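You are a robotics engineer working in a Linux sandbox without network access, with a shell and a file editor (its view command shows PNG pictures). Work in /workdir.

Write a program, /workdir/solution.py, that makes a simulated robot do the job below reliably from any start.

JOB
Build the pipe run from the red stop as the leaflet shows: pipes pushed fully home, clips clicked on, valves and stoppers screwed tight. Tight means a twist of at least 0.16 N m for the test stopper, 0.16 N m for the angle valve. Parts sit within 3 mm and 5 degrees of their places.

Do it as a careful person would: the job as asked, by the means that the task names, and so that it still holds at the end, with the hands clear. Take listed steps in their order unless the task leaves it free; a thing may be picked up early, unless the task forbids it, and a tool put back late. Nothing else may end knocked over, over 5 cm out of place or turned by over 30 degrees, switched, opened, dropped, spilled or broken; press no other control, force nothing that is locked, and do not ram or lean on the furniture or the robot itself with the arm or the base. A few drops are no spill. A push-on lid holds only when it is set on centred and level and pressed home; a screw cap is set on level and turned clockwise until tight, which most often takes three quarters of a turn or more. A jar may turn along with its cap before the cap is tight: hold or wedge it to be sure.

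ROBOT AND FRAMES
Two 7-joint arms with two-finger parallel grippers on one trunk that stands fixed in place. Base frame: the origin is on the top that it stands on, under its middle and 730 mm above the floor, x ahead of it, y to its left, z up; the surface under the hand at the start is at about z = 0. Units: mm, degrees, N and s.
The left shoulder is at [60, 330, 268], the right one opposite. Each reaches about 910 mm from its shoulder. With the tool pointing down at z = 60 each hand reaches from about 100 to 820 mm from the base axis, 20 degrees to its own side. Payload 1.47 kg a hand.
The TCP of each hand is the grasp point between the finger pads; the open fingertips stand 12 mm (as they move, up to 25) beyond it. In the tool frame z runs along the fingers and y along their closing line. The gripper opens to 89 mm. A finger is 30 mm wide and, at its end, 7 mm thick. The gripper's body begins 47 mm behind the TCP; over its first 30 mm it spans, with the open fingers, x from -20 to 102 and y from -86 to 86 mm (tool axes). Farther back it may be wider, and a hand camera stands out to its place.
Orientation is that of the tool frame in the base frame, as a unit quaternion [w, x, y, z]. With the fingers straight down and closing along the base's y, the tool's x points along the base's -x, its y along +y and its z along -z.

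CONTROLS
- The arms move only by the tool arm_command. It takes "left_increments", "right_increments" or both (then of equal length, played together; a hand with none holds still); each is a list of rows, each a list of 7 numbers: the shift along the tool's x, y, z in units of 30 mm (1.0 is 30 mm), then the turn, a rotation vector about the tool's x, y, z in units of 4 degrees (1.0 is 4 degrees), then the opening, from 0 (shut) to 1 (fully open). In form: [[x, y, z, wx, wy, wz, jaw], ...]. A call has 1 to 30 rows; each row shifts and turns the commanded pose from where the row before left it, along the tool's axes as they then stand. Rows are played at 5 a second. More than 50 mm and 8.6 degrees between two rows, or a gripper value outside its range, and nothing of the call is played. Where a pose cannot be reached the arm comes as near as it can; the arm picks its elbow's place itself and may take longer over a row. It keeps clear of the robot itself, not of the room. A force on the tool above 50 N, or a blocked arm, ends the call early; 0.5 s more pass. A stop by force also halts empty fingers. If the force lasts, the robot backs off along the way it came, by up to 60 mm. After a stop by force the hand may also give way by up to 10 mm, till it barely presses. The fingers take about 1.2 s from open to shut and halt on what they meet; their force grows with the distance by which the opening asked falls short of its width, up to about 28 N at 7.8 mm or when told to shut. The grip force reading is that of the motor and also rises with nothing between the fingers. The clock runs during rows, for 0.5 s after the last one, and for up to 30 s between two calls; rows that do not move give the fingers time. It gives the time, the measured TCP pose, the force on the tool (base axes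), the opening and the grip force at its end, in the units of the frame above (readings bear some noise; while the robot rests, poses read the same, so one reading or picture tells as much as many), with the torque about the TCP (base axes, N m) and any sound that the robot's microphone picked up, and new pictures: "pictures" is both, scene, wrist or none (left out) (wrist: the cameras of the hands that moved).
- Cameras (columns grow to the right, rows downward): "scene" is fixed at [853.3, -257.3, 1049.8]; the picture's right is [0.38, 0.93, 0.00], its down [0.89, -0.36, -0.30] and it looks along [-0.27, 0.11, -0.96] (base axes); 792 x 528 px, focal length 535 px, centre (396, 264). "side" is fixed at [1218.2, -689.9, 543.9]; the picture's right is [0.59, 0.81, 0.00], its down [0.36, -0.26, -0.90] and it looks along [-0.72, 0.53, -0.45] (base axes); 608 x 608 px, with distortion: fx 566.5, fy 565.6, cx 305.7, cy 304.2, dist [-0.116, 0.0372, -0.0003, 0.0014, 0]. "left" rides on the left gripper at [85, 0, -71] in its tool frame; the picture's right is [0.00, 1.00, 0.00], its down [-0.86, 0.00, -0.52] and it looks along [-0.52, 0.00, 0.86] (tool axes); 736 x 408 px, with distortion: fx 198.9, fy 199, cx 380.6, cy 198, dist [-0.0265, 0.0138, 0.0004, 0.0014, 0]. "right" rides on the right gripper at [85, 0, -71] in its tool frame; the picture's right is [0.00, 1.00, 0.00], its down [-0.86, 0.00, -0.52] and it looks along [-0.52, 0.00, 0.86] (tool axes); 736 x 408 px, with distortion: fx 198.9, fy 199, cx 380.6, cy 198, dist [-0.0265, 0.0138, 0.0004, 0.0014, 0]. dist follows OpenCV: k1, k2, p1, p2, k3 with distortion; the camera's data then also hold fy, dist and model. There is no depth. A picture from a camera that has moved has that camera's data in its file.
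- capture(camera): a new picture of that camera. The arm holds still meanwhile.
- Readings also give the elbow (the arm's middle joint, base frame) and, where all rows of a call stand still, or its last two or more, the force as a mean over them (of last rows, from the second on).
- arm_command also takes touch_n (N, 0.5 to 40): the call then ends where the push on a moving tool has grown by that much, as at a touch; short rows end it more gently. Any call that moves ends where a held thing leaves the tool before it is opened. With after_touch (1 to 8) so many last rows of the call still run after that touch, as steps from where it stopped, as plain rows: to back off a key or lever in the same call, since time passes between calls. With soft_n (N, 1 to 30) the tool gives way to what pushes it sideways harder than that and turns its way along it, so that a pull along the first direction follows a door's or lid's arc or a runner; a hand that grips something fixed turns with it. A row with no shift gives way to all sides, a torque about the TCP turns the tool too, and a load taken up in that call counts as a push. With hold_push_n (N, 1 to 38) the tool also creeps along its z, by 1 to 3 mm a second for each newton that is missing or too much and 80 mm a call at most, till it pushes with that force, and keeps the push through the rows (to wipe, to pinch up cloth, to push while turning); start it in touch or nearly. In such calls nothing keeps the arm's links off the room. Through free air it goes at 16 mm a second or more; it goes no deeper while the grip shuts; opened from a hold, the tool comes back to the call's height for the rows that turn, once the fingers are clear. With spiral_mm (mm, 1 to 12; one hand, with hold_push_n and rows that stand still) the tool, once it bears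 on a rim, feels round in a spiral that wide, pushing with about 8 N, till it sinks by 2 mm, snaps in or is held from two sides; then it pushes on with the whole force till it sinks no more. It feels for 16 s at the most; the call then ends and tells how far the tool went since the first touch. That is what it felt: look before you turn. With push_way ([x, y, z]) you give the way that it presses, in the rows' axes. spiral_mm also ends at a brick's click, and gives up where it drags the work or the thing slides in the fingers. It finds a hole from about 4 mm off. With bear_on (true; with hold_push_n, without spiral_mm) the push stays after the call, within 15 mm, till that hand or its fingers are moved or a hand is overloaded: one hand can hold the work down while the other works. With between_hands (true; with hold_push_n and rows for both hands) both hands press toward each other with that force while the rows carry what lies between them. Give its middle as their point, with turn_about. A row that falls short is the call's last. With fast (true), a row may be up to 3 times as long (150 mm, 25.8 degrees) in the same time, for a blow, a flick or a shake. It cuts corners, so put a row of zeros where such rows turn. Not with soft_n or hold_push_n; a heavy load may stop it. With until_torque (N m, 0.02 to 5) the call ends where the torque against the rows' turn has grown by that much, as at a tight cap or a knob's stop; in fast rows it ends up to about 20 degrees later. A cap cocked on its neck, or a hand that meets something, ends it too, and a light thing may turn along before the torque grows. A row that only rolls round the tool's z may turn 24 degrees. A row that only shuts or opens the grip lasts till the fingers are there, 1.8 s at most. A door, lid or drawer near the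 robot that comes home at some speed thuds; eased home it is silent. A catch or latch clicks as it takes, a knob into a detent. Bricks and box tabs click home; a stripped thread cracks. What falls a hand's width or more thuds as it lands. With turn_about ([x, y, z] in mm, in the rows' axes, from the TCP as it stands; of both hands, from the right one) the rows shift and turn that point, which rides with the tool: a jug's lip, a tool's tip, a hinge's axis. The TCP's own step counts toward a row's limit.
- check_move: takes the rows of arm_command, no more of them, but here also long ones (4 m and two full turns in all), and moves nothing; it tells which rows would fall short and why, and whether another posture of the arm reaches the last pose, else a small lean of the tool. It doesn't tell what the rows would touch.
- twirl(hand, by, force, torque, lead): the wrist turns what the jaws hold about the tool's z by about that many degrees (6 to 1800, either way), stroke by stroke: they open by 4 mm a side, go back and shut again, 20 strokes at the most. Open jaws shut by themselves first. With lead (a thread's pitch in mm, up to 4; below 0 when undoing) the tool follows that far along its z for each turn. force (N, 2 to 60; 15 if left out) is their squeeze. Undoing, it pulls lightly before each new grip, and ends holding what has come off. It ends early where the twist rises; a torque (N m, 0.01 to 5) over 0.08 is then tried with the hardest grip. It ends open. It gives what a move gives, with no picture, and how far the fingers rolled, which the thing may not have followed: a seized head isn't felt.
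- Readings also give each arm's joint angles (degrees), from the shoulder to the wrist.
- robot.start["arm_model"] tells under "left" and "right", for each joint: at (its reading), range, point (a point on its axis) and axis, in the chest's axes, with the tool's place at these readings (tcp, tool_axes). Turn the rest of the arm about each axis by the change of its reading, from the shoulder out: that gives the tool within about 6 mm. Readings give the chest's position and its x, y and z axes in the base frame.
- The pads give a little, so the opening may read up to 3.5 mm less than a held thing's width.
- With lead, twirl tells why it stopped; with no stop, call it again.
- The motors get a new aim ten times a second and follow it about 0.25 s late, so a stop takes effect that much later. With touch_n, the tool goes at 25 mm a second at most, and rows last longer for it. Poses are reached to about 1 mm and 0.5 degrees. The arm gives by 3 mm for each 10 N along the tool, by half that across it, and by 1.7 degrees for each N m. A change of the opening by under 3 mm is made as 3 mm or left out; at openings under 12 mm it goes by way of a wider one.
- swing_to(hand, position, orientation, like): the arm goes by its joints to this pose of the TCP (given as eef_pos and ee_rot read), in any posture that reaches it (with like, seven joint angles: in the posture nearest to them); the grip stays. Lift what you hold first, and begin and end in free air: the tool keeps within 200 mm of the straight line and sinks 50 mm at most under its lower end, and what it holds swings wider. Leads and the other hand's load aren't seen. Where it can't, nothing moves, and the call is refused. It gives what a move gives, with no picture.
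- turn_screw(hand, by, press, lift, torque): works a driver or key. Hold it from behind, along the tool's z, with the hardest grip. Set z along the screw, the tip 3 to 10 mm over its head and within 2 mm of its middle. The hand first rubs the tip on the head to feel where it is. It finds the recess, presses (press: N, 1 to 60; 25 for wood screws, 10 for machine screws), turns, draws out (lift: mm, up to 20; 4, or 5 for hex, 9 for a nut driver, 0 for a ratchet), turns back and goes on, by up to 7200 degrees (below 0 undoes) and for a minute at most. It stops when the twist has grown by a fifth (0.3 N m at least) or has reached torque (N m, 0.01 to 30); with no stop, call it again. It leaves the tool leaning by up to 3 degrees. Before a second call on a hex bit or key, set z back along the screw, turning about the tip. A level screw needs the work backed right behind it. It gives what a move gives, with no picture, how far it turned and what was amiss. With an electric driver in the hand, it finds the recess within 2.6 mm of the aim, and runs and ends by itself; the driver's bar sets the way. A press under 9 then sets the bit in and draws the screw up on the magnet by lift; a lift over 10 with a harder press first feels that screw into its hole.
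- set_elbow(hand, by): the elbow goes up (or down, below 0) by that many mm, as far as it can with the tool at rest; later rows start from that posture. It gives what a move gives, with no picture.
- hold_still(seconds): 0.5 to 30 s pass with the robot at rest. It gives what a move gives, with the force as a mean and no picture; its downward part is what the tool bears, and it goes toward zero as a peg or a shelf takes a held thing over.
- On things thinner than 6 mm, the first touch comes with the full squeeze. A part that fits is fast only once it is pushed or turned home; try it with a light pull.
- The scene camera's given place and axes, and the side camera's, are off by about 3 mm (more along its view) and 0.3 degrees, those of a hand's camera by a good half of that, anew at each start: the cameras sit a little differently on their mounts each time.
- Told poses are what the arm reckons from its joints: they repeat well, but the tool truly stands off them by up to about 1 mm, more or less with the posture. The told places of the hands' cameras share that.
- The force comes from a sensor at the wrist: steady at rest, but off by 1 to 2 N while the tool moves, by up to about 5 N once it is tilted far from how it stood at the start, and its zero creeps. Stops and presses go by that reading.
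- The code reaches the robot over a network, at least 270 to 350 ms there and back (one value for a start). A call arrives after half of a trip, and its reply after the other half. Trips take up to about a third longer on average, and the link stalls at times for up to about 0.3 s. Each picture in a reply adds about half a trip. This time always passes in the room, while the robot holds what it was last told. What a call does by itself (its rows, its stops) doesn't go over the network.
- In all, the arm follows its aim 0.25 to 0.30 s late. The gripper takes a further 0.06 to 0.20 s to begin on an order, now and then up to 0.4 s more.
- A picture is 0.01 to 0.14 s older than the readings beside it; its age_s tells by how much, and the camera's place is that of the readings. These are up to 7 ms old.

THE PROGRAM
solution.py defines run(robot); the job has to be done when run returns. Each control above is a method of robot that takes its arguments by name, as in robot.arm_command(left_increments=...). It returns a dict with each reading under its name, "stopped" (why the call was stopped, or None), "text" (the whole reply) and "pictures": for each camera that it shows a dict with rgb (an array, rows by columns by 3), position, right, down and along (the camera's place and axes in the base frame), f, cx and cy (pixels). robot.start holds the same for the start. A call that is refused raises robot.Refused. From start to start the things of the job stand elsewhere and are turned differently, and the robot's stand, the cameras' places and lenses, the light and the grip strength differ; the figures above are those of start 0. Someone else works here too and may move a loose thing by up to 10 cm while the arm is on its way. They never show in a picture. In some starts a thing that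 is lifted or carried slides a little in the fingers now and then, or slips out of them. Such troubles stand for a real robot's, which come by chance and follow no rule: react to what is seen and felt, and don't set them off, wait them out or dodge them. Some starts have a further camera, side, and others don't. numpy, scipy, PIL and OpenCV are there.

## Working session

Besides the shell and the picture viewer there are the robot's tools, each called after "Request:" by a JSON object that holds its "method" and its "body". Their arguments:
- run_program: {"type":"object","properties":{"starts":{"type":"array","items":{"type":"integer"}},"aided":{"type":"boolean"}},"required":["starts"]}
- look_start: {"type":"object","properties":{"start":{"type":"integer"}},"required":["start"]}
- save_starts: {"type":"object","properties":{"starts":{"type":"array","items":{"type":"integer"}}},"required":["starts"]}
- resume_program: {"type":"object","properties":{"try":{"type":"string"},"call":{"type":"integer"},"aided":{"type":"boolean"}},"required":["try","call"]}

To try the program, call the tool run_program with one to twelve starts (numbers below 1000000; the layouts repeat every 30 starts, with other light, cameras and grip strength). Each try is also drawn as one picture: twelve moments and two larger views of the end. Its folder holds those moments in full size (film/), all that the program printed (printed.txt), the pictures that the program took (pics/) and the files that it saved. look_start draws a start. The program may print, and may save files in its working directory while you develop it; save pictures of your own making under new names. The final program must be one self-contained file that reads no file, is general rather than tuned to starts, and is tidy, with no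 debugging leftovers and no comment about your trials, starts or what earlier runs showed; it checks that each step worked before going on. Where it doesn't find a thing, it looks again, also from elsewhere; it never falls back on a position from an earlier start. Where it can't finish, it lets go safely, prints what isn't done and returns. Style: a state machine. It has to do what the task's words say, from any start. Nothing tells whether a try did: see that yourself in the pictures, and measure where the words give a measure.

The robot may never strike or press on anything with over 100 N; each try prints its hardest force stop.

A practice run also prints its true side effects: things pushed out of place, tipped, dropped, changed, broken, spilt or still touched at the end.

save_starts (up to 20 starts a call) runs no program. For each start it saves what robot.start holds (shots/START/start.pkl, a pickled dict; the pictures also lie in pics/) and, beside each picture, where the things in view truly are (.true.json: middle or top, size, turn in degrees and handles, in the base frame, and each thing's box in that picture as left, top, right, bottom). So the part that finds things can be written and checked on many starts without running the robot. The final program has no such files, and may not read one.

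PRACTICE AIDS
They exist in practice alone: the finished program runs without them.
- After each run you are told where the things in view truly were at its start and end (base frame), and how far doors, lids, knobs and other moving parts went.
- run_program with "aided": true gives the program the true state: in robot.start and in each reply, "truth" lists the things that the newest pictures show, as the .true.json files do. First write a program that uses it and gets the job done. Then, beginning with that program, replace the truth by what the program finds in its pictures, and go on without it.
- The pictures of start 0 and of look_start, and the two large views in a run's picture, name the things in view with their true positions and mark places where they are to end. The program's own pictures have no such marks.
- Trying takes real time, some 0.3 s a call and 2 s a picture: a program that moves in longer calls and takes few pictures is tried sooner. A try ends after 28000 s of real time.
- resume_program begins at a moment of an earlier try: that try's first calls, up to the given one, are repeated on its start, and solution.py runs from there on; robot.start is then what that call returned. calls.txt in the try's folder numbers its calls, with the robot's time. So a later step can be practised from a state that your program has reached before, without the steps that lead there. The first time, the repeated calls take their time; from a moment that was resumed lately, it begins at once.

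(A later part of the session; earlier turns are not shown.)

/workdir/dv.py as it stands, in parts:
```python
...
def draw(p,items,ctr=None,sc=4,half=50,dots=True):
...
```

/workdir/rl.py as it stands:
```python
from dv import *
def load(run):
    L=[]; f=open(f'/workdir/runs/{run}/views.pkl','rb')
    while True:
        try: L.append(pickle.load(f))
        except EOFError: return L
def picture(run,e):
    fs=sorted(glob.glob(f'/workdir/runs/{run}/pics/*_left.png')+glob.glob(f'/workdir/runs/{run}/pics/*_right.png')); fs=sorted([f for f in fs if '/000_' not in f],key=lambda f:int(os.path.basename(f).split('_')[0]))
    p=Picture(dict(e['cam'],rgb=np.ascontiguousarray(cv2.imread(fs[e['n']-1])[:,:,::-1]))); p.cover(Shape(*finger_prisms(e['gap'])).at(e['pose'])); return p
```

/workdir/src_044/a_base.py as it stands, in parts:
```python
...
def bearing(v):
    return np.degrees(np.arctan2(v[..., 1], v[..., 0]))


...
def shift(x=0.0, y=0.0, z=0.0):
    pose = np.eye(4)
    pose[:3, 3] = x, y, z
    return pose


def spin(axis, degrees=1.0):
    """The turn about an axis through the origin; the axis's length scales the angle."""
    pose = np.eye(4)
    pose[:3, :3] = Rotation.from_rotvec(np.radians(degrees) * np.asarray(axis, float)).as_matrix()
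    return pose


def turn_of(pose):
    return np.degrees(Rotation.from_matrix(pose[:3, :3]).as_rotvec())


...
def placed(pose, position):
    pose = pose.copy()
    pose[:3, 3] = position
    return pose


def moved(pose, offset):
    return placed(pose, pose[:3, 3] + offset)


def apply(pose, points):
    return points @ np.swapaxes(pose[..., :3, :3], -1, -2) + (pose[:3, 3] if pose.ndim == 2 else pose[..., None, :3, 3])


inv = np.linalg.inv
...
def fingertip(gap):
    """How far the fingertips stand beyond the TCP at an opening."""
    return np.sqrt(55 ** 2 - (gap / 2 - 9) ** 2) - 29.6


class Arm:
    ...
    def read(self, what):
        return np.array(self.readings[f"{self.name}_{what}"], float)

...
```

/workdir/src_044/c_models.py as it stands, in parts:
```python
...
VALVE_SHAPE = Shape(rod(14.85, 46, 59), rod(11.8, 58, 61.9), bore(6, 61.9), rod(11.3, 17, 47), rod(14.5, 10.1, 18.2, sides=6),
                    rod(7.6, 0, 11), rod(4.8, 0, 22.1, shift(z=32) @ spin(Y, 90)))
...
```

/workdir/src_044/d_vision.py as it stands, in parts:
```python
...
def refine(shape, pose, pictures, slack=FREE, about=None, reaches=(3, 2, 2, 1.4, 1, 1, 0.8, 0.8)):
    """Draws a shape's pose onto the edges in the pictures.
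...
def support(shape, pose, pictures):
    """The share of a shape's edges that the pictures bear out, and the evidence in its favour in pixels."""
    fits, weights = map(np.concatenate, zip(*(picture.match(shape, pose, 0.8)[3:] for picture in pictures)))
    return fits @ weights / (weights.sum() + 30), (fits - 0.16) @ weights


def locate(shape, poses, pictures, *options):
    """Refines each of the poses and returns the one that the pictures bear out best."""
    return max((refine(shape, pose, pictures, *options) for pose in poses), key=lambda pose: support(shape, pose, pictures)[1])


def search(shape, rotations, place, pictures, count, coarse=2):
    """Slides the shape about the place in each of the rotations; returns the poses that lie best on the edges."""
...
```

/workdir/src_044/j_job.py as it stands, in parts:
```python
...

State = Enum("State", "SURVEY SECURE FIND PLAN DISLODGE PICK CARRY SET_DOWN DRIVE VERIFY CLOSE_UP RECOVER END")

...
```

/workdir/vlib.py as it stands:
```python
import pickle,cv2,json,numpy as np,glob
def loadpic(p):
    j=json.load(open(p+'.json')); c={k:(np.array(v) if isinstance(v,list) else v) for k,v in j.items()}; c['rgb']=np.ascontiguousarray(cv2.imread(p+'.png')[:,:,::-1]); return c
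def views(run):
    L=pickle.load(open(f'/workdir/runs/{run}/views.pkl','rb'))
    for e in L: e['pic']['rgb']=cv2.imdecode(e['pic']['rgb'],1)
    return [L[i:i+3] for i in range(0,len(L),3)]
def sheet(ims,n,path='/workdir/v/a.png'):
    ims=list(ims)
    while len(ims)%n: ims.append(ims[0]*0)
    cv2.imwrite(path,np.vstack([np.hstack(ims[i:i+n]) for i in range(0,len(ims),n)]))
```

Request:
{"method": "resume_program", "body": {"try": "044_start217", "call": 1062, "aided": true}}

```text
start 217: the program ran to its end; ended at 1853 s after 34 calls; force stops 0; side effects: none; picture: runs/051_start217/film.png
truly, at the start (base frame, mm): brass elbow middle [404.0, -290.0, 35.0], turned 61.0 degrees; copper pipe middle [560.0, -105.0, 27.0], turned 90.0 degrees; brass tee middle [696.0, -297.0, 35.0], turned -176.0 degrees; copper pipe middle [560.0, 30.0, 27.0], turned 90.0 degrees; brass tee middle [674.0, 215.0, 35.0], turned 1.0 degrees; copper pipe middle [560.0, 165.0, 27.0], turned 90.0 degrees; brass elbow middle [365.0, 286.0, 35.0], turned 1.0 degrees; pipe clip middle [516.0, -37.0, 20.0], turned -6.0 degrees; pipe clip middle [668.0, -156.0, 20.0], turned -56.0 degrees; pipe clip middle [510.0, 402.0, 20.0], turned 173.0 degrees; test stopper middle [619.0, -341.0, 26.0], turned -156.0 degrees; angle valve middle [658.0, -69.0, 25.0], turned -107.0 degrees; angle valve middle [665.0, 415.0, 25.0], turned 52.0 degrees; test stopper middle [705.0, 21.0, 26.0], turned -34.0 degrees; mounting rail middle [465.0, 30.0, 23.0], turned 90.0 degrees; pipe run job board middle [535.0, 30.0, 14.0], turned 90.0 degrees
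truly, at the end (base frame, mm): brass elbow middle [466.0, -156.0, 39.0], turned 90.0 degrees; copper pipe middle [466.0, -102.0, 36.0], turned 91.0 degrees; brass tee middle [466.0, -41.0, 39.0], turned -92.0 degrees; copper pipe middle [467.0, 21.0, 36.0], turned -90.0 degrees; brass tee middle [466.0, 80.0, 39.0], turned 91.0 degrees; copper pipe middle [466.0, 140.0, 36.0], turned 90.0 degrees; brass elbow middle [466.0, 194.0, 39.0], turned -90.0 degrees; pipe clip middle [466.0, 18.0, 34.0], turned 90.0 degrees; pipe clip middle [466.0, -103.0, 35.0], turned -89.0 degrees; pipe clip middle [466.0, 138.0, 34.0], turned -90.0 degrees; test stopper middle [619.0, -343.0, 26.0], turned -156.0 degrees; angle valve middle [463.0, -39.0, 83.0], turned -124.0 degrees; angle valve middle [665.0, 414.0, 25.0], turned 52.0 degrees; test stopper middle [705.0, 20.0, 26.0], turned -35.0 degrees; mounting rail middle [466.0, 28.0, 23.0], turned 90.0 degrees; pipe run job board middle [536.0, 28.0, 14.0], turned 90.0 degrees
6 fingers rolled: 1047.0 | strokes: 8 | stopped: the twist at the wrist rose to the torque asked for [('tee', 466, -42, 39, -89.0), ('valve', 463, -40, 83, -114.0)]
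twirl 0.17 [466.3 -41.8 122.6] yaw -30.0 J7 59.2 [-1.   0.9  0. ] 0.02 44.6 fingers rolled: 1.0 | strokes: 2 | stopped: the twist at the wrist rose to the torque asked for [('tee', 466, -42, 39, -88.0), ('valve', 463, -40, 83, -121.0)]
twirl 0.28 [466.5 -42.1 122.5] yaw -45.6 J7 74.6 [-1.1  0.7  0.2] 0.01 44.6 fingers rolled: 7.0 | strokes: 2 | stopped: the twist at the wrist rose to the torque asked for [('tee', 466, -42, 39, -89.0), ('valve', 463, -40, 83, -121.0)]
twirl 0.40 [466.9 -42.8 122.3] yaw -68.8 J7 97.6 [-0.9  0.7  0. ] 0.01 44.6 fingers rolled: 7.0 | strokes: 2 | stopped: the twist at the wrist rose to the torque asked for [('tee', 466, -41, 39, -91.0), ('valve', 463, -40, 83, -123.0)]
grip [466.9 -42.8 122.3] yaw -68.8 J7 97.6 [-1.2  0.8  0.2] 0.0 29.5  [('tee', 466, -41, 39, -91.0), ('valve', 463, -40, 83, -123.0)]
turn [466.7 -42.5 122.3] yaw -69.8 J7 98.6 [-1.3  0.9  0.3] 0.11 29.5  [('tee', 466, -41, 39, -92.0), ('valve', 463, -39, 83, -124.0)]
turn [466.6 -42.3 122.3] yaw -70.6 J7 99.5 [-0.7  0.7  0. ] 0.5 29.5  [('tee', 466, -41, 39, -92.0), ('valve', 463, -39, 83, -125.0)]
turn [466.5 -41.9 122.4] yaw -72.2 J7 101.1 [-1.1  0.7 -0.1] 0.54 29.5  [('tee', 466, -41, 39, -92.0), ('valve', 463, -39, 83, -125.0)]
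turn [466.5 -41.9 122.4] yaw -73.7 J7 102.7 [-1.1  0.7  0.2] 0.49 29.5  [('tee', 466, -41, 39, -92.0), ('valve', 463, -39, 83, -125.0)]
turn [466.5 -41.8 122.3] yaw -75.2 J7 103.9 [-2.7  0.9  0.5] 0.46 29.9  [('tee', 466, -41, 39, -92.0), ('valve', 463, -39, 83, -125.0)]
turn [466.8 -42.2 122.4] yaw -76.8 J7 105.4 [-1.6  0.4  0.2] 0.43 29.9  [('tee', 466, -41, 39, -92.0), ('valve', 463, -39, 83, -125.0)]
turn [466.6 -42.  122.4] yaw -78.4 J7 107.0 [-1.   0.4  0.2] 0.42 29.9  [('tee', 466, -41, 39, -92.0), ('valve', 463, -39, 83, -125.0)]
turn [466.4 -41.9 122.3] yaw -79.9 J7 108.4 [-1.2  0.5  0.1] 0.41 29.9  [('tee', 466, -41, 39, -92.0), ('valve', 463, -39, 83, -125.0)]
turn [466.4 -42.  122.3] yaw -81.2 J7 109.8 [-1.   0.4  0.1] 0.39 29.9  [('tee', 466, -41, 39, -92.0), ('valve', 463, -39, 83, -125.0)]
turn [466.5 -42.3 122.3] yaw -83.0 J7 111.4 [-1.7  0.5  0.2] 0.36 29.9  [('tee', 466, -41, 39, -92.0), ('valve', 463, -39, 83, -125.0)]
open [466.4 -42.3 122.3] yaw -83.5 J7 111.9 [-0.9  0.7  0.1] 0.02 44.6  [('tee', 466, -41, 39, -92.0), ('valve', 463, -39, 83, -124.0)]
```

```bash
cd /workdir; head -4 runs/051_start217/printed.txt
```

```text
[{'name': 'brass elbow', 'centre': [466.0, -155.0, 39.0], 'size': [48.0, 44.0, 46.0], 'yaw': 89.0, 'tilt': 0, 'foot_top_z': [16.0, 62.0]}]
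before [468.5 -41.5 128.2] yaw 91.1 J7 -60.2 [-1.5  0.6  2.6] 0.0 29.5  [('tee', 467, -42, 40, -90.0), ('valve', 465, -40, 89, -122.0)]
twirl 0.10 [467.1 -41.9 122.8] yaw -20.8 J7 49.8 [-1.2  0.9  0.3] 0.02 44.6 fingers rolled: 1047.0 | strokes: 8 | stopped: the twist at the wrist rose to the torque asked for [('tee', 466, -42, 39, -89.0), ('valve', 463, -40, 83, -114.0)]
twirl 0.17 [466.3 -41.8 122.6] yaw -30.0 J7 59.2 [-1.   0.9  0. ] 0.02 44.6 fingers rolled: 1.0 | strokes: 2 | stopped: the twist at the wrist rose to the torque asked for [('tee', 466, -42, 39, -88.0), ('valve', 463, -40, 83, -121.0)]
```

```bash
cd /workdir; export OMP_NUM_THREADS=1 OPENBLAS_NUM_THREADS=1; cat /tmp/u15.py; cat > /tmp/v1.py <<'EOF'
import sys, re; sys.path.insert(0,'/workdir')
from rl import *
# collect triples of views of upright valves, with truth
S=[]
for run in sorted(glob.glob('/workdir/runs/04[0-3]_*')):
    name=os.path.basename(run)
    if not os.path.exists(run+'/views.pkl'): continue
    L=load(name); 
    if not any(e['truth'] for e in L): print(name,'unaided'); continue
    state=''
    for l in open(run+'/log.txt'):
        if l[0]!=' ': state=l
        m=re.search(r'(recognise chrome valve|verify|hover plain|in hand firm).*#(\d+) at \[ *(\S+) +(\S+) +(\S+) *\].*tilt (\d+)/(\d+)',l)
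        if not m or 'valve' not in (l if 'recognise' in l else state): continue
        n=int(m[2]); c=np.array([float(m[k]) for k in (3,4,5)])
        T=[t for t in L[n-1]['truth'] if 'valve' in t['name']]
        if not T: continue
        t=min(T,key=lambda t:np.linalg.norm(c-t['centre']))
        if np.linalg.norm(c-t['centre'])>15: continue
        S.append(dict(run=name,what=m[1].split()[0],n=n,c=c,t=t,state=state.strip(),line=l.strip()))
pickle.dump(S,open('/tmp/valves.pkl','wb'))
from collections import Counter
print(Counter((s['what'],s['t']['tilt']<10) for s in S))
EOF
python /tmp/v1.py
```

```text
import sys,re,os; sys.path.insert(0,'/workdir')
from rl import *
GR=[0.0]
def edges(self, pose, eye):
    ways = unit(apply(inv(pose), eye) - self.points)
    a, b = dot(self.face, ways), dot(self.other_face, ways)
    shown = np.flatnonzero(((a > 0) ^ (b > 0)) | (self.sharp & (np.minimum(a, b) > GR[0])))
    shown = shown[self.exit(self.points[shown], ways[shown]) < 0]
    return apply(pose, self.points[shown]), self.tangents[shown] @ pose[:3, :3].T, self.length[shown]
Shape.edges=edges
for run in sys.argv[1:]:
    os.chdir('/workdir'); L=load(run); log=open(f'runs/{run}/log.txt').read().split('\n'); tb=[t['centre'] for e in L for t in e['truth'] if 'board' in t['name']][-1]
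    for i,l in enumerate(log):
        m=re.search(r'recognise (\w+) (valve) plain ([\d.]+) ev (\d+) .*#(\d+) at \[(.*?)\] err \[(.*?)\] tilt (\S+)',l)
        if m and log[i-1].startswith('FIND'):
            n=int(m[5]); at=np.array(m[6].split(),float); true=at-np.array(m[7].split(),float); out=[]
            if np.linalg.norm(at-true)>20: continue
            for GR[0] in (0,.05):
                pics=[picture(run,L[k-1]) for k in (n-2,n-1,n)]
                w=World(); w.bench=placed(spin(Z,90),(*tb[:2],0)); w.rail=w.bench@RAIL_ON_BENCH; part=Part(m[1],at+(3,-4,0)); w.parts=[part]
                os.chdir('/tmp'); w.align(pics,at); ok=w.recognise(part,pics); x=open('log.txt').read().split('\n')[-2].split(); os.chdir('/workdir')
                out.append('%s %s e%.1f'%(x[4],x[6],np.linalg.norm(part.place-true)) if ok else 'none')
            print(run[9:],m[8],m[3],m[4],'e%.1f'%np.linalg.norm(at-true),'|',' | '.join(out),flush=True)
Counter({('in', True): 139, ('recognise', False): 128, ('hover', False): 88, ('recognise', True): 71, ('hover', True): 71, ('verify', True): 67, ('in', False): 15})
```

```bash
cd /workdir; export OMP_NUM_THREADS=1 OPENBLAS_NUM_THREADS=1; cat > /tmp/v2.py <<'EOF'
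import sys; sys.path.insert(0,'/workdir')
from rl import *
S=pickle.load(open('/tmp/valves.pkl','rb')); LL={}
def pics(s,k=3):
    L=LL.setdefault(s['run'],None) or LL.__setitem__(s['run'],load(s['run'])) or LL[s['run']]
    return [picture(s['run'],L[j-1]) for j in range(s['n']-k+1,s['n']+1)]
def truepose(s):
    t=s['t']; R=spin(Z,t['yaw'])
    return placed(R,np.array(t['centre'])-apply(R,VALVE_SHAPE.middle))
if __name__=='__main__':
    up=[s for s in S if s['what']=='recognise' and s['t']['tilt']<10 and s['state'].startswith('FIND valve')]
    rows=[]
    for s in up[::9][:7]:
        print(s['run'],s['n'],s['t'])
        hov=dict(s,n=s['n']+1); inh=dict(s,n=s['n']+2)
        P=pics(s)+pics(hov,1)+pics(inh,1)
        L=LL[s['run']]
        ctr=[s['c']]*4+[apply(L[s['n']+1]['pose'],Z*30)]
        rows.append(np.hstack([draw(p,[(VALVE_SHAPE,truepose(s))],c,sc=2.4,half=50,dots=False) for p,c in zip(P,ctr)]))
    cv2.imwrite('/tmp/a.png',np.vstack(rows))
EOF
python /tmp/v2.py
```

```text
040_start104 137 {'name': 'angle valve', 'centre': [636.0, -245.0, 46.0], 'size': [30.0, 37.0, 62.0], 'yaw': 0.0, 'tilt': 0, 'foot_top_z': [15.0, 77.0]}
040_start119 119 {'name': 'angle valve', 'centre': [530.0, -128.0, 43.0], 'size': [30.0, 37.0, 62.0], 'yaw': -179.0, 'tilt': 0, 'foot_top_z': [12.0, 74.0]}
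040_start127 133 {'name': 'angle valve', 'centre': [632.0, 329.0, 46.0], 'size': [30.0, 37.0, 62.0], 'yaw': -121.0, 'tilt': 0, 'foot_top_z': [15.0, 77.0]}
042_start124 135 {'name': 'angle valve', 'centre': [639.0, -243.0, 46.0], 'size': [30.0, 37.0, 62.0], 'yaw': 79.0, 'tilt': 0, 'foot_top_z': [15.0, 77.0]}
042_start133 124 {'name': 'angle valve', 'centre': [639.0, -141.0, 46.0], 'size': [30.0, 37.0, 62.0], 'yaw': 99.0, 'tilt': 0, 'foot_top_z': [15.0, 77.0]}
043_start132 126 {'name': 'angle valve', 'centre': [633.0, 199.0, 46.0], 'size': [30.0, 37.0, 62.0], 'yaw': -121.0, 'tilt': 0, 'foot_top_z': [15.0, 77.0]}
043_start141 133 {'name': 'angle valve', 'centre': [635.0, -146.0, 46.0], 'size': [30.0, 37.0, 62.0], 'yaw': -1.0, 'tilt': 0, 'foot_top_z': [15.0, 77.0]}
```

View /tmp/a.png

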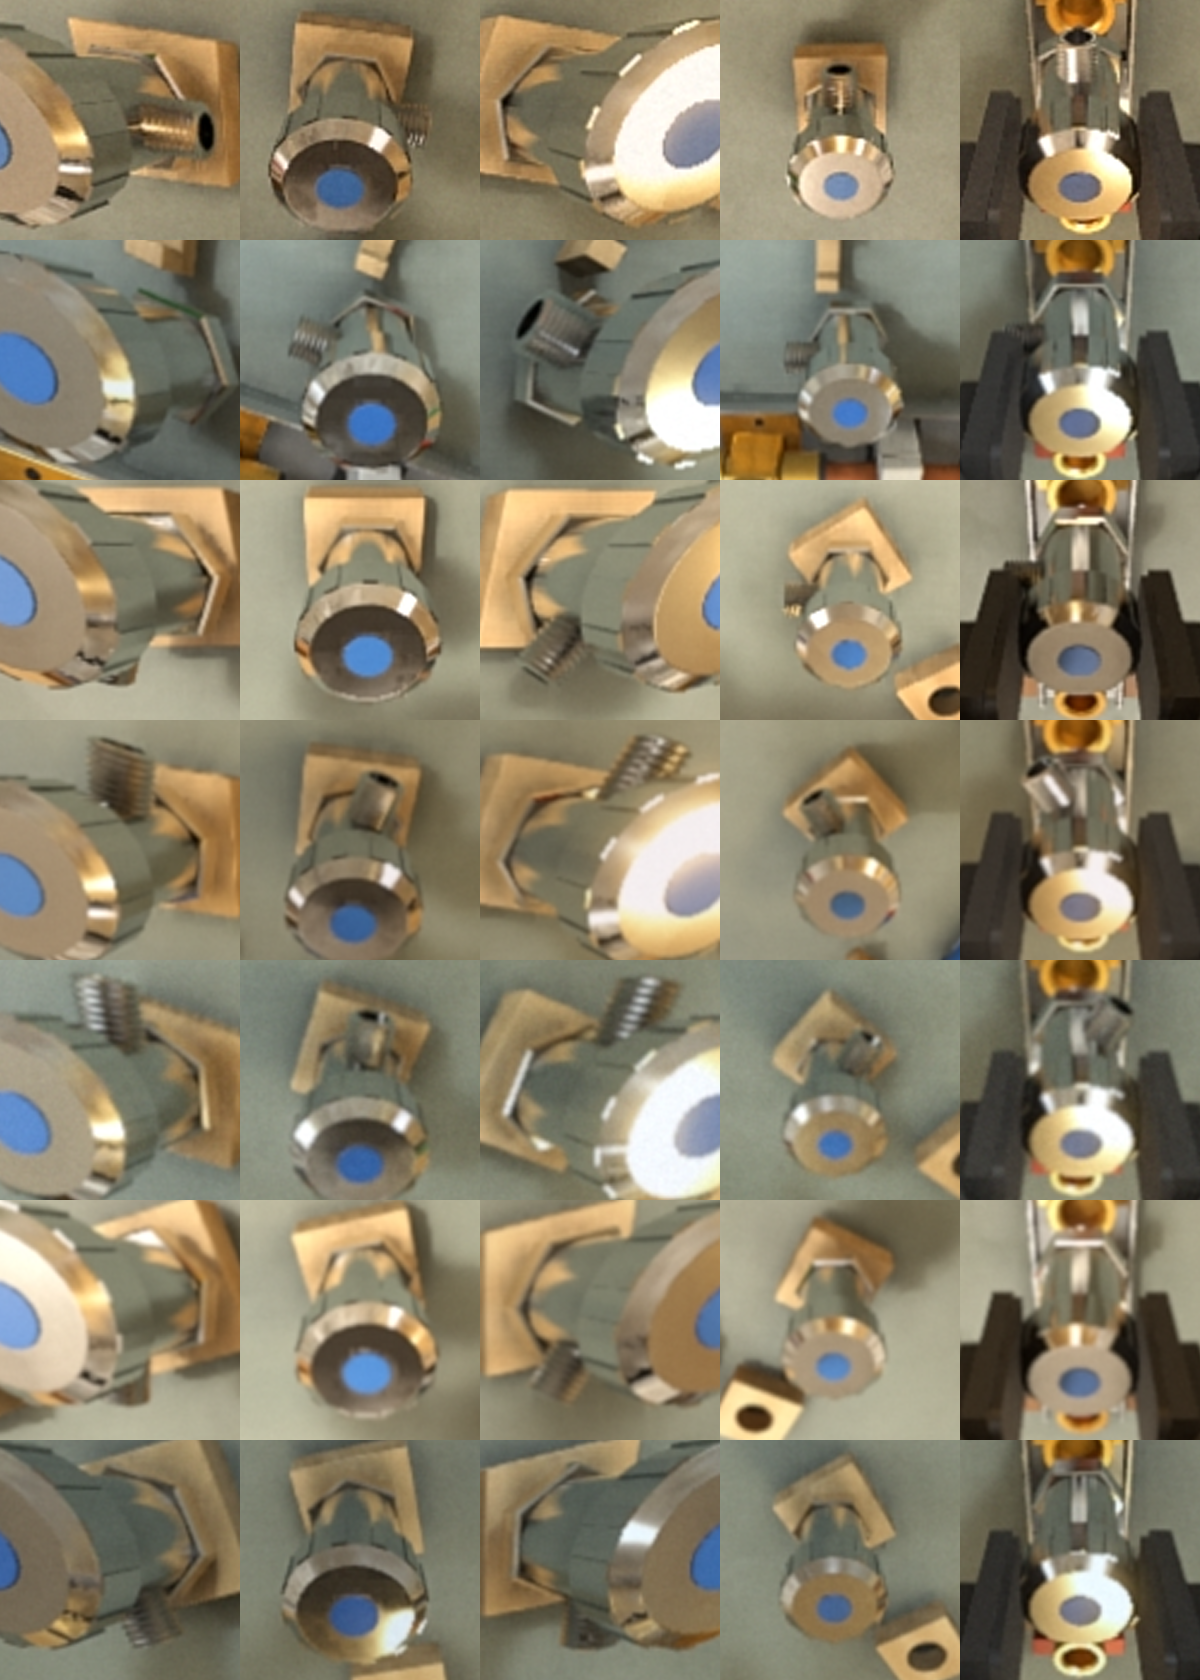

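```bash
cd /workdir; export OMP_NUM_THREADS=1 OPENBLAS_NUM_THREADS=1; sed -i "s/R=spin(Z,t\['yaw'\])/R=spin(Z,t['yaw']-90)/" /tmp/v2.py; cat > /tmp/v3.py <<'EOF'
import sys; sys.path.insert(0,'/tmp')
from v2 import *
up=[s for s in S if s['what'] in('recognise','verify') and s['t']['tilt']<10 and (s['what']=='verify' or s['state'].startswith('FIND'))]
D=[]
for s in up:
    P=pics(s); T=truepose(s)
    pose=locate(VALVE_SHAPE,[moved(T,(x,y,0)) for x,y in ((0,0),(1.5,0),(-1.5,0),(0,1.5),(0,-1.5))],P,(3,3,2,2,2,0.01),None)
    free=refine(VALVE_SHAPE,pose,P,(3,3,2,2,2,5),placed(pose,apply(pose,Z*30)))
    ev=[support(VALVE_SHAPE,pose@spin(Z,k),P)[1] for k in range(0,360,60)]
    az=(bearing(P[1].eye-pose[:3,3])-bearing(T[:3,0])+180)%360-180
    print(s['run'][4:],s['n'],s['what'][:3],'az %4.0f'%az,'plain %.2f'%(support(VALVE_SHAPE,pose,P)[0]/.33),'dyaw %5.1f'%turn_of(inv(T)@free)[2],np.round(np.array(ev)-ev[0])[1:], 'BAD'*(max(ev)>ev[0]))
    D.append((s,pose,az))
pickle.dump(D,open('/tmp/vD.pkl','wb'))
EOF
python /tmp/v3.py > /tmp/v3.out; grep -c . /tmp/v3.out; grep -c BAD /tmp/v3.out; awk 'NR%3==0 || /BAD/' /tmp/v3.out | cut -c1-110; python - <<'EOF'
import re,numpy as np
d=np.array([float(re.search(r'dyaw +(\S+)',l)[1]) for l in open('/tmp/v3.out')]); print(d.mean(),d.std(),np.abs(d).max())
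EOF
```

```text
0
0Traceback (most recent call last):
  File "/tmp/v3.py", line 11, in <module>
    print(s['run'][4:],s['n'],s['what'][:3],'az %4.0f'%az,'plain %.2f'%(support(VALVE_SHAPE,pose,P)[0]/.33),'dyaw %5.1f'%turn_of(inv(T)@free)[2],np.round(np.array(ev)-ev[0])[1:], 'BAD'*(max(ev)>ev[0]))
                                                                                                                                                                                   ~~~~~^^~~~~~~~~~~~~~~
TypeError: can't multiply sequence by non-int of type 'numpy.bool'
<stdin>:2: RuntimeWarning: Mean of empty slice.
numpy/_core/_methods.py:144: RuntimeWarning: invalid value encountered in scalar divide
  ret = ret.dtype.type(ret / rcount)
numpy/_core/_methods.py:222: RuntimeWarning: Degrees of freedom <= 0 for slice
  ret = _var(a, axis=axis, dtype=dtype, out=out, ddof=ddof,
numpy/_core/_methods.py:180: RuntimeWarning: invalid value encountered in divide
  arrmean = um.true_divide(arrmean, div, out=arrmean,
numpy/_core/_methods.py:214: RuntimeWarning: invalid value encountered in scalar divide
  ret = ret.dtype.type(ret / rcount)
Traceback (most recent call last):
  File "<stdin>", line 2, in <module>
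ValueError: zero-size array to reduction operation maximum which has no identity
```

```bash
cd /workdir; export OMP_NUM_THREADS=1 OPENBLAS_NUM_THREADS=1; sed -i "s/'BAD'\*(max(ev)>ev\[0\])/'BAD'*bool(max(ev)>ev[0])/" /tmp/v3.py
python /tmp/v3.py > /tmp/v3.out; grep -c . /tmp/v3.out; grep -c BAD /tmp/v3.out; awk 'NR%4==0 || /BAD/' /tmp/v3.out | cut -c1-110; python - <<'EOF'
import re,numpy as np
d=np.array([float(re.search(r'dyaw +(\S+)',l)[1]) for l in open('/tmp/v3.out')]); print(d.mean(),d.std(),np.abs(d).max())
EOF
```

```text
138
0
start104 155 ver az -165 plain 0.97 dyaw  -0.4 [ -30.  -67. -117.  -68.  -47.] 
start110 150 ver az  -15 plain 0.81 dyaw   0.1 [-37. -30. -27. -36. -57.] 
start114 130 ver az -120 plain 0.96 dyaw  -0.5 [-22. -46. -66. -88. -66.] 
start118 143 ver az -126 plain 0.98 dyaw   0.3 [-41. -77. -74. -88. -73.] 
start119 133 rec az  135 plain 0.95 dyaw   0.2 [-42. -54. -63. -43. -37.] 
start121 130 rec az -162 plain 1.05 dyaw  -1.0 [-10.  -8. -35. -57. -20.] 
start125 132 rec az -164 plain 1.04 dyaw  -1.9 [-26. -21. -39. -49. -27.] 
start126 128 rec az    1 plain 1.00 dyaw   2.0 [-55. -35. -38. -42. -44.] 
start127 133 rec az -148 plain 0.97 dyaw  -1.4 [-26. -30. -60. -70. -33.] 
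start128 153 rec az -173 plain 1.07 dyaw  -1.0 [-49. -48. -48. -46. -30.] 
start129 119 rec az   19 plain 1.00 dyaw   1.5 [-93. -57. -53. -55. -57.] 
start104 148 rec az -140 plain 0.90 dyaw  -2.8 [-23. -33. -60. -51. -37.] 
start110 146 rec az -141 plain 0.94 dyaw  -1.7 [-24. -24. -59. -45. -42.] 
start124 148 rec az -164 plain 0.93 dyaw  -1.1 [-15. -14. -42. -61. -22.] 
start127 127 rec az -155 plain 1.04 dyaw  -0.4 [-18. -19. -43. -60. -24.] 
start130 107 rec az -165 plain 1.15 dyaw  -2.0 [-22. -30. -48. -75. -28.] 
start131 130 rec az   21 plain 0.91 dyaw   1.9 [-99. -48. -47. -54. -54.] 
start133 124 rec az   11 plain 0.85 dyaw   1.8 [-65. -42. -40. -38. -47.] 
start134 131 rec az   96 plain 1.03 dyaw  -1.3 [-73. -67. -40. -40. -42.] 
start135 107 rec az   36 plain 1.00 dyaw   2.6 [-109.  -67.  -82.  -79.  -83.] 
start137 119 rec az   23 plain 0.84 dyaw   2.1 [-82. -44. -37. -40. -46.] 
start132 112 rec az   35 plain 1.05 dyaw   2.6 [-92. -54. -74. -66. -66.] 
start136 123 rec az   17 plain 0.96 dyaw   1.4 [-90. -68. -58. -54. -67.] 
start136 148 ver az -103 plain 1.00 dyaw   0.8 [-30. -23. -25. -82. -66.] 
start138 120 ver az -147 plain 1.14 dyaw  -0.3 [ -18.  -51. -108.  -94.  -61.] 
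start139 132 ver az  -67 plain 0.95 dyaw  -0.6 [-56. -45. -73. -64. -65.] 
start141 147 rec az -140 plain 0.90 dyaw  -1.1 [-23. -24. -56. -45. -36.] 
start142 157 rec az -137 plain 1.08 dyaw  -1.6 [-37. -47. -72. -80. -64.] 
start143 135 rec az -131 plain 1.03 dyaw   1.0 [-31. -32. -55. -62. -42.] 
start145 160 rec az -143 plain 1.11 dyaw  -2.5 [-18. -28. -64. -54. -40.] 
start146 130 rec az -111 plain 1.04 dyaw   0.3 [-42. -44. -59. -76. -65.] 
start147 123 rec az -173 plain 1.01 dyaw  -1.9 [-26. -32. -65. -56. -31.] 
start150 137 rec az -152 plain 0.91 dyaw  -2.8 [-14. -15. -37. -51. -19.] 
start152 131 ver az -100 plain 0.89 dyaw  -0.8 [-42. -44. -42. -87. -66.] 
0.031159420289855064 1.3567758417402997 3.2
```

```bash
cd /workdir; export OMP_NUM_THREADS=1 OPENBLAS_NUM_THREADS=1; cat > /tmp/v4.py <<'EOF'
import sys; sys.path.insert(0,'/tmp')
from v2 import *
wrap=lambda a:(a+180)%360-180
rows=[]
for i,s in enumerate(S):
    if s['what']!='verify': continue
    inh=[q for q in S[:i] if q['run']==s['run'] and q['what']=='in'][-1]; hov=[q for q in S[:i] if q['run']==s['run'] and q['what']=='hover'][-1]
    P=pics(inh,1); L=LL[s['run']]; e=L[inh['n']-1]; h=L[hov['n']-1]
    rel=lambda q,e: wrap(q['t']['yaw']-90-bearing(e['pose'][:3,0]))
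    T=truepose(inh); tool=e['pose']; pads=tool@shift(z=fingertip(e['gap'])-9)
    T=placed(T,(*tool[:2,3],T[2,3]))
    res=[]
    for off in (-3,3):
        fit=refine(VALVE_SHAPE,T@spin(Z,off),P,(0.6,0.4,0.6,0.7,1,4),pads); res.append(turn_of(inv(T)@fit)[2])
    tee=min([t for t in L[s['n']-1]['truth'] if 'tee' in t['name']] or [dict(centre=(0,0,0),yaw=0)],key=lambda t:np.linalg.norm(np.array(t['centre'])-s['c']))
    rows.append((rel(inh,e),wrap(rel(inh,e)-rel(hov,h)),*res,wrap(s['t']['yaw']-inh['t']['yaw']),(tee['yaw']+90+90)%180-90,inh['t']['tilt']))
R=np.array(sorted(rows)); np.set_printoptions(precision=1)
print('az, grip turn, fit from -3, from +3, final-inhand, tee yaw, tilt'); print(R); print(R.mean(0),R.std(0))
EOF
python /tmp/v4.py
```

```text
az, grip turn, fit from -3, from +3, final-inhand, tee yaw, tilt
[[-179.5    0.3   -4.6    1.3    1.     1.     0. ]
 [-177.6    1.    -3.3    1.8    2.     1.     1. ]
 [-177.4    0.6   -4.3    1.7    2.     1.     0. ]
 [-176.3    0.    -3.1    1.8    1.     1.     0. ]
 [-150.2   -0.3   -4.3    1.3    2.     2.     0. ]
 [-149.2    0.1   -3.2    2.4    4.     1.     0. ]
 [-148.5   -0.2   -3.5    1.9    5.     1.     0. ]
 [-148.2   -0.5   -4.     2.4    5.     1.     0. ]
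 [-147.3   -0.    -3.1    2.6    2.     1.     0. ]
 [-147.1    2.6   -2.2    2.9    2.     2.     1. ]
 [-118.7   -1.    -4.     2.8    2.     1.     1. ]
 [ -93.5    0.9   -2.1    4.     0.     1.     0. ]
 [ -93.1   -0.7   -1.6    4.4    3.     1.     0. ]
 [ -92.8   -0.5   -1.9    1.8    1.     1.     0. ]
 [ -92.    -0.5   -3.5    2.   -11.     2.     0. ]
 [ -91.2    0.6   -2.5    3.     4.     0.     1. ]
 [ -91.     0.    -2.5    3.9  -13.     2.     0. ]
 [ -90.8    0.4   -2.1    3.2    1.     2.     0. ]
 [ -61.4    1.1   -3.2    3.     2.     2.     1. ]
 [ -59.9   -0.4   -1.7    1.9    1.     1.     0. ]
 [ -58.2   -0.2   -2.8    2.2  -11.     2.     0. ]
 [ -56.1   -0.5   -2.6    3.7    0.     1.     0. ]
 [ -31.2    0.3   -2.1   -0.3    1.     2.     0. ]
 [ -30.6    1.    -3.5    4.2    3.     1.     0. ]
 [ -30.     0.1   -2.1    1.     4.     2.     0. ]
 [ -29.2    0.5   -2.9    4.1    2.     2.     0. ]
 [ -28.     0.9   -2.7    4.     1.     1.     0. ]
 [  -3.7    0.1   -4.8    4.   -12.     2.     0. ]
 [  -1.5    0.3    1.9    3.3    4.     2.     1. ]
 [  -1.3    0.1   -4.1    3.3    1.     2.     0. ]
 [   0.5    0.5   -2.7    3.7    1.     0.     0. ]
 [   1.1   -0.2   -3.2    3.6    2.     2.     0. ]
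 [   1.8    0.5    1.3    3.1    1.     2.     0. ]
 [  24.7    0.4   -4.     2.1    1.     1.     0. ]
 [  25.8   -0.4   -3.6    2.5    2.     2.     0. ]
 [  27.     0.4   -5.1    2.5    2.     2.     0. ]
 [  27.8    0.3   -2.7    3.1    3.     2.     0. ]
 [  28.2    1.8   -1.7    1.8    2.     2.     0. ]
 [  29.9    1.4    0.4    2.7    0.     1.     0. ]
 [  30.1   -0.1   -4.7    3.     3.     2.     1. ]
 [  30.8    0.3   -3.     2.2    3.     2.     1. ]
 [  56.7   -0.2   -1.4    3.3    2.     1.     1. ]
 [  58.6    1.    -3.7    2.5    3.     2.     0. ]
 [  60.8   -0.9   -1.7    3.     4.     1.     0. ]
 [  60.9   -0.8   -1.9    1.6    3.     0.     0. ]
 [  61.4   -0.2   -3.5    1.2    1.     1.     0. ]
 [  61.4    0.8   -3.5    2.7    3.     1.     0. ]
 [  61.5    0.6   -2.8    2.     3.     0.     0. ]
 [  62.8   -0.2   -4.     0.9    1.     2.     0. ]
 [  86.7    0.8   -2.1    2.8  -11.     1.     4. ]
 [  89.4   -0.8   -3.4    1.2  -12.     2.     0. ]
 [  89.9    0.8   -1.1    3.2    1.     2.     0. ]
 [  90.     0.8   -2.9    4.1    1.     2.     0. ]
 [  90.    -0.    -2.3    1.7    1.     0.     0. ]
 [  91.8   -0.2   -3.4    2.7    1.     2.     0. ]
 [  92.7    0.1   -3.6    1.9    3.     1.     1. ]
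 [ 119.6    0.3   -4.     2.8    4.     2.     0. ]
 [ 121.8   -0.2   -3.8    1.1    7.     1.     0. ]
 [ 121.8    0.9   -4.3    0.6    3.     1.     0. ]
 [ 126.7   -1.    -1.4    2.5    2.     2.     0. ]
 [ 148.9   -0.4   -3.1    1.5    1.     0.     0. ]
 [ 150.    -0.4   -3.2    1.5    3.     2.     0. ]
 [ 150.1    0.3   -2.3    2.6    4.     2.     0. ]
 [ 151.3   -0.8   -3.     1.6    2.     2.     0. ]
 [ 152.8   -0.6   -3.4    2.     0.     0.     0. ]
 [ 177.8    1.2   -1.7    2.4    2.     2.     0. ]
 [ 178.8    0.3   -1.2    1.3    2.     2.     1. ]]
[ 2.8  0.2 -2.8  2.5  0.9  1.4  0.2] [100.7   0.7   1.3   1.    4.2   0.7   0.6]
```

```bash
cd /workdir; export OMP_NUM_THREADS=1 OPENBLAS_NUM_THREADS=1; sed -n 20,45p dv.py; cat > /tmp/v5.py <<'EOF'
import sys; sys.path.insert(0,'/tmp')
from v2 import *
wrap=lambda a:(a+180)%360-180
for i,s in enumerate(S):
    if s['what']!='verify': continue
    inh=[q for q in S[:i] if q['run']==s['run'] and q['what']=='in'][-1]
    d=wrap(s['t']['yaw']-inh['t']['yaw'])
    log=open(f"/workdir/runs/{s['run']}/log.txt").read().split('\n'); k=[j for j,l in enumerate(log) if l.strip()==s['line']][0]
    j=max(j for j in range(k) if log[j].startswith('SET_DOWN'))
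    if d<-5 or d>4 or i%9==0: print(d, s['run'], ' '.join(re.sub(r'\s+',' ',l.replace('fingers rolled: ','').replace('stopped: the twist at the wrist rose to the torque asked for','T')) for l in log[j+1:k] if l[0]==' ' and 'measure' not in l)[:210])
ims=[]
for s in [s for s in S if s['what']=='in' and s['t']['tilt']<3]:
    P=pics(s,1); e=LL[s['run']][s['n']-1]; T=truepose(s); az=wrap(bearing(T[:3,0])-bearing(e['pose'][:3,0]))
    if abs(az)<35 and e['pose'][2,2]<-.99 and len(ims)<6 and s['n']%2:
        T=refine(VALVE_SHAPE,placed(T,(*e['pose'][:2,3],T[2,3])),P,(2,2,2,1,1,.01))
        ims.append(draw(P[0],[(VALVE_SHAPE,T)],apply(T,Z*35),sc=5,half=45))
cv2.imwrite('/tmp/a.png',np.vstack([np.hstack(ims[:3]),np.hstack(ims[3:6])]))
EOF
sed -i '1a import re' /tmp/v5.py; python /tmp/v5.py
```

```text
    names=list(q); q={k:v+0.013*np.sin(i*1.7+1) for i,(k,v) in enumerate(q.items())}; slack=np.array(slack,float)
    P0=[s[0].copy() for s in samples]
    for it in range(iters):
        M=fn(**q); tree=cKDTree(M.points); D=[]
        for n in names:
            for eps in (1e-4,-1e-4):
                M2=fn(**{**q,n:q[n]+eps})
                if len(M2.points)==len(M.points): break
            D.append((M2.points-M.points)/eps if len(M2.points)==len(M.points) else 0*M.points)
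        D=np.array(D); H=np.eye(len(names))/prior**2; b=np.zeros(len(names)); back=[]
        for s in samples:
            pose,pics=s[:2]
            P,A,d,f,w=map(np.concatenate,zip(*[p.match(M,pose,reaches[min(it,len(reaches)-1)]) for p in pics]))
            i=tree.query(apply(inv(pose),P))[1]; Al=A@pose[:3,:3]
            Jq=np.einsum('knj,nj->nk',D[:,i],Al); Jp=np.c_[Al,np.radians(np.cross(M.points[i]-M.middle,Al))]*slack; W=f*w/4
            Hp=inv((Jp.T*W)@Jp+np.eye(6)); C=(Jq.T*W)@Jp; bp=(Jp.T*W)@d
            H+=(Jq.T*W)@Jq-C@Hp@C.T; b+=(Jq.T*W)@d-C@Hp@bp; back.append((Hp,C,bp))
        if zero_mean is not None:
            m=np.mean([(inv(p0)@s[0])[:3,3]+(slack*(Hp@bp))[:3] for s,p0,(Hp,C,bp) in zip(samples,P0,back)],0); G=np.mean([-(slack[:,None]*(Hp@C.T))[:3] for Hp,C,bp in back],0)
            H+=zero_mean*G.T@G; b+=-zero_mean*G.T@m
        dq=np.linalg.solve(H,b)
        for n,x in zip(names,dq): q[n]+=x
        for s,(Hp,C,bp) in zip(samples,back):
            st=slack*(Hp@(bp-C.T@dq)); s[0]=s[0]@shift(*M.middle)@shift(*st[:3])@spin(st[3:])@shift(*-M.middle)
    M=fn(**q); sd=np.sqrt(np.diag(inv(H)))
    print({n:(round(float(q[n]),2)) for n in names},'sd',sd.round(2),'support %.3f'%np.mean([support(M,*s[:2])[0] for s in samples]))
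5.0 040_start104  landed 6.1 [-0.5 0.3 1. ] [0.4 0.6]  twirl 1000.0 | strokes: 7 [465.8 29.1 124.2]  twirl 92.0 | strokes: 3 | T [465.1 28.9 124.6]  creep -0.2
2.0 040_start114  landed 5.7 [0.1 0.2 1.3] [0.4 0.5]  twirl 990.0 | strokes: 7 [465.5 128.8 125.1]  twirl 90.0 | strokes: 3 | T [465.6 128.7 124.7]  creep 3.0
-11.0 040_start118  landed 6.2 [-0.2 -0.1 1.2] [1.1 0.1]  twirl 1076.0 | strokes: 8 | T [466.3 -91.7 121.9]  creep 3.5
2.0 040_start118  landed 5.1 [-0.3 -0.6 1. ] [-0.3 0. ]  twirl 1000.0 | strokes: 7 [466.4 29.3 123.3]  twirl 87.0 | strokes: 3 | T [466.9 29.3 122.7]  creep -2.5
-12.0 040_start121  landed 5.7 [-0.1 0.2 1. ] [0.3 0.1]  twirl 1076.0 | strokes: 8 | T [465.7 -93.1 122. ]  creep 3.3
-12.0 040_start121  landed 6.4 [0.1 0.2 0.8] [1. 0.]  twirl 1000.0 | strokes: 7 [465.5 27.7 124.8]  twirl 93.0 | strokes: 3 | T [465.7 27. 124.3]  creep -1.4
1.0 040_start126  landed 5.6 [-0.5 -0.2 1.3] [0.4 0.1]  twirl 1076.0 | strokes: 8 | T [466.8 -94.6 123.6]  creep 0.7
-11.0 040_start129  landed 5.4 [-0.3 0.3 1.4] [ 0.4 -0.5]  twirl 1000.0 | strokes: 7 [465.4 27.3 122. ]  twirl 93.0 | strokes: 3 | T [465.7 28. 120.9]  creep -2.1
3.0 042_start133  landed 5.1 [0.1 0.4 1.2] [-0. -0.1]  twirl 990.0 | strokes: 7 [465.4 128.5 124. ]  twirl 90.0 | strokes: 3 | T [465.6 129. 123.2]  creep -3.0
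-13.0 042_start137  landed 6.0 [-0.6 -0.7 1.1] [1. 1.1]  twirl 1074.0 | strokes: 8 | T [466.6 -92.6 123.8]  creep 3.1
5.0 043_start132  landed 5.6 [-0.5 -0.1 2. ] [-0.3 -0.8]  twirl 1000.0 | strokes: 7 [465.5 29.4 122.7]  twirl 93.0 | strokes: 3 | T [464.8 30.5 122.8]  creep 0.5
1.0 043_start139  landed 5.8 [-0.4 -0.6 1.9] [-0.3 0.4]  twirl 1094.0 | strokes: 8 | T [465.9 6.6 123.2]  creep 2.4
1.0 043_start145  landed 7.0 [-0.5 0.1 0.5] [-0.2 0.1]  twirl 1000.0 | strokes: 7 [465.3 27.7 124.6]  twirl 92.0 | strokes: 3 | T [465.1 27.5 124.3]  creep -3.1
7.0 043_start147  landed 5.3 [-0.1 0.3 1. ] [-0.5 0.5]  twirl 1000.0 | strokes: 7 [466.5 28.4 123.3]  twirl 69.0 | strokes: 3 | T [465.8 27.9 122.6]  creep -3.4
-11.0 043_start150  landed 5.5 [-1. -0.3 -3.5] [-0.9 -0. ]  twirl 1010.0 | strokes: 7 [465.7 -71.2 121.7]  twirl 89.0 | strokes: 3 | T [465.8 -70.6 121. ]  creep -1.5
```

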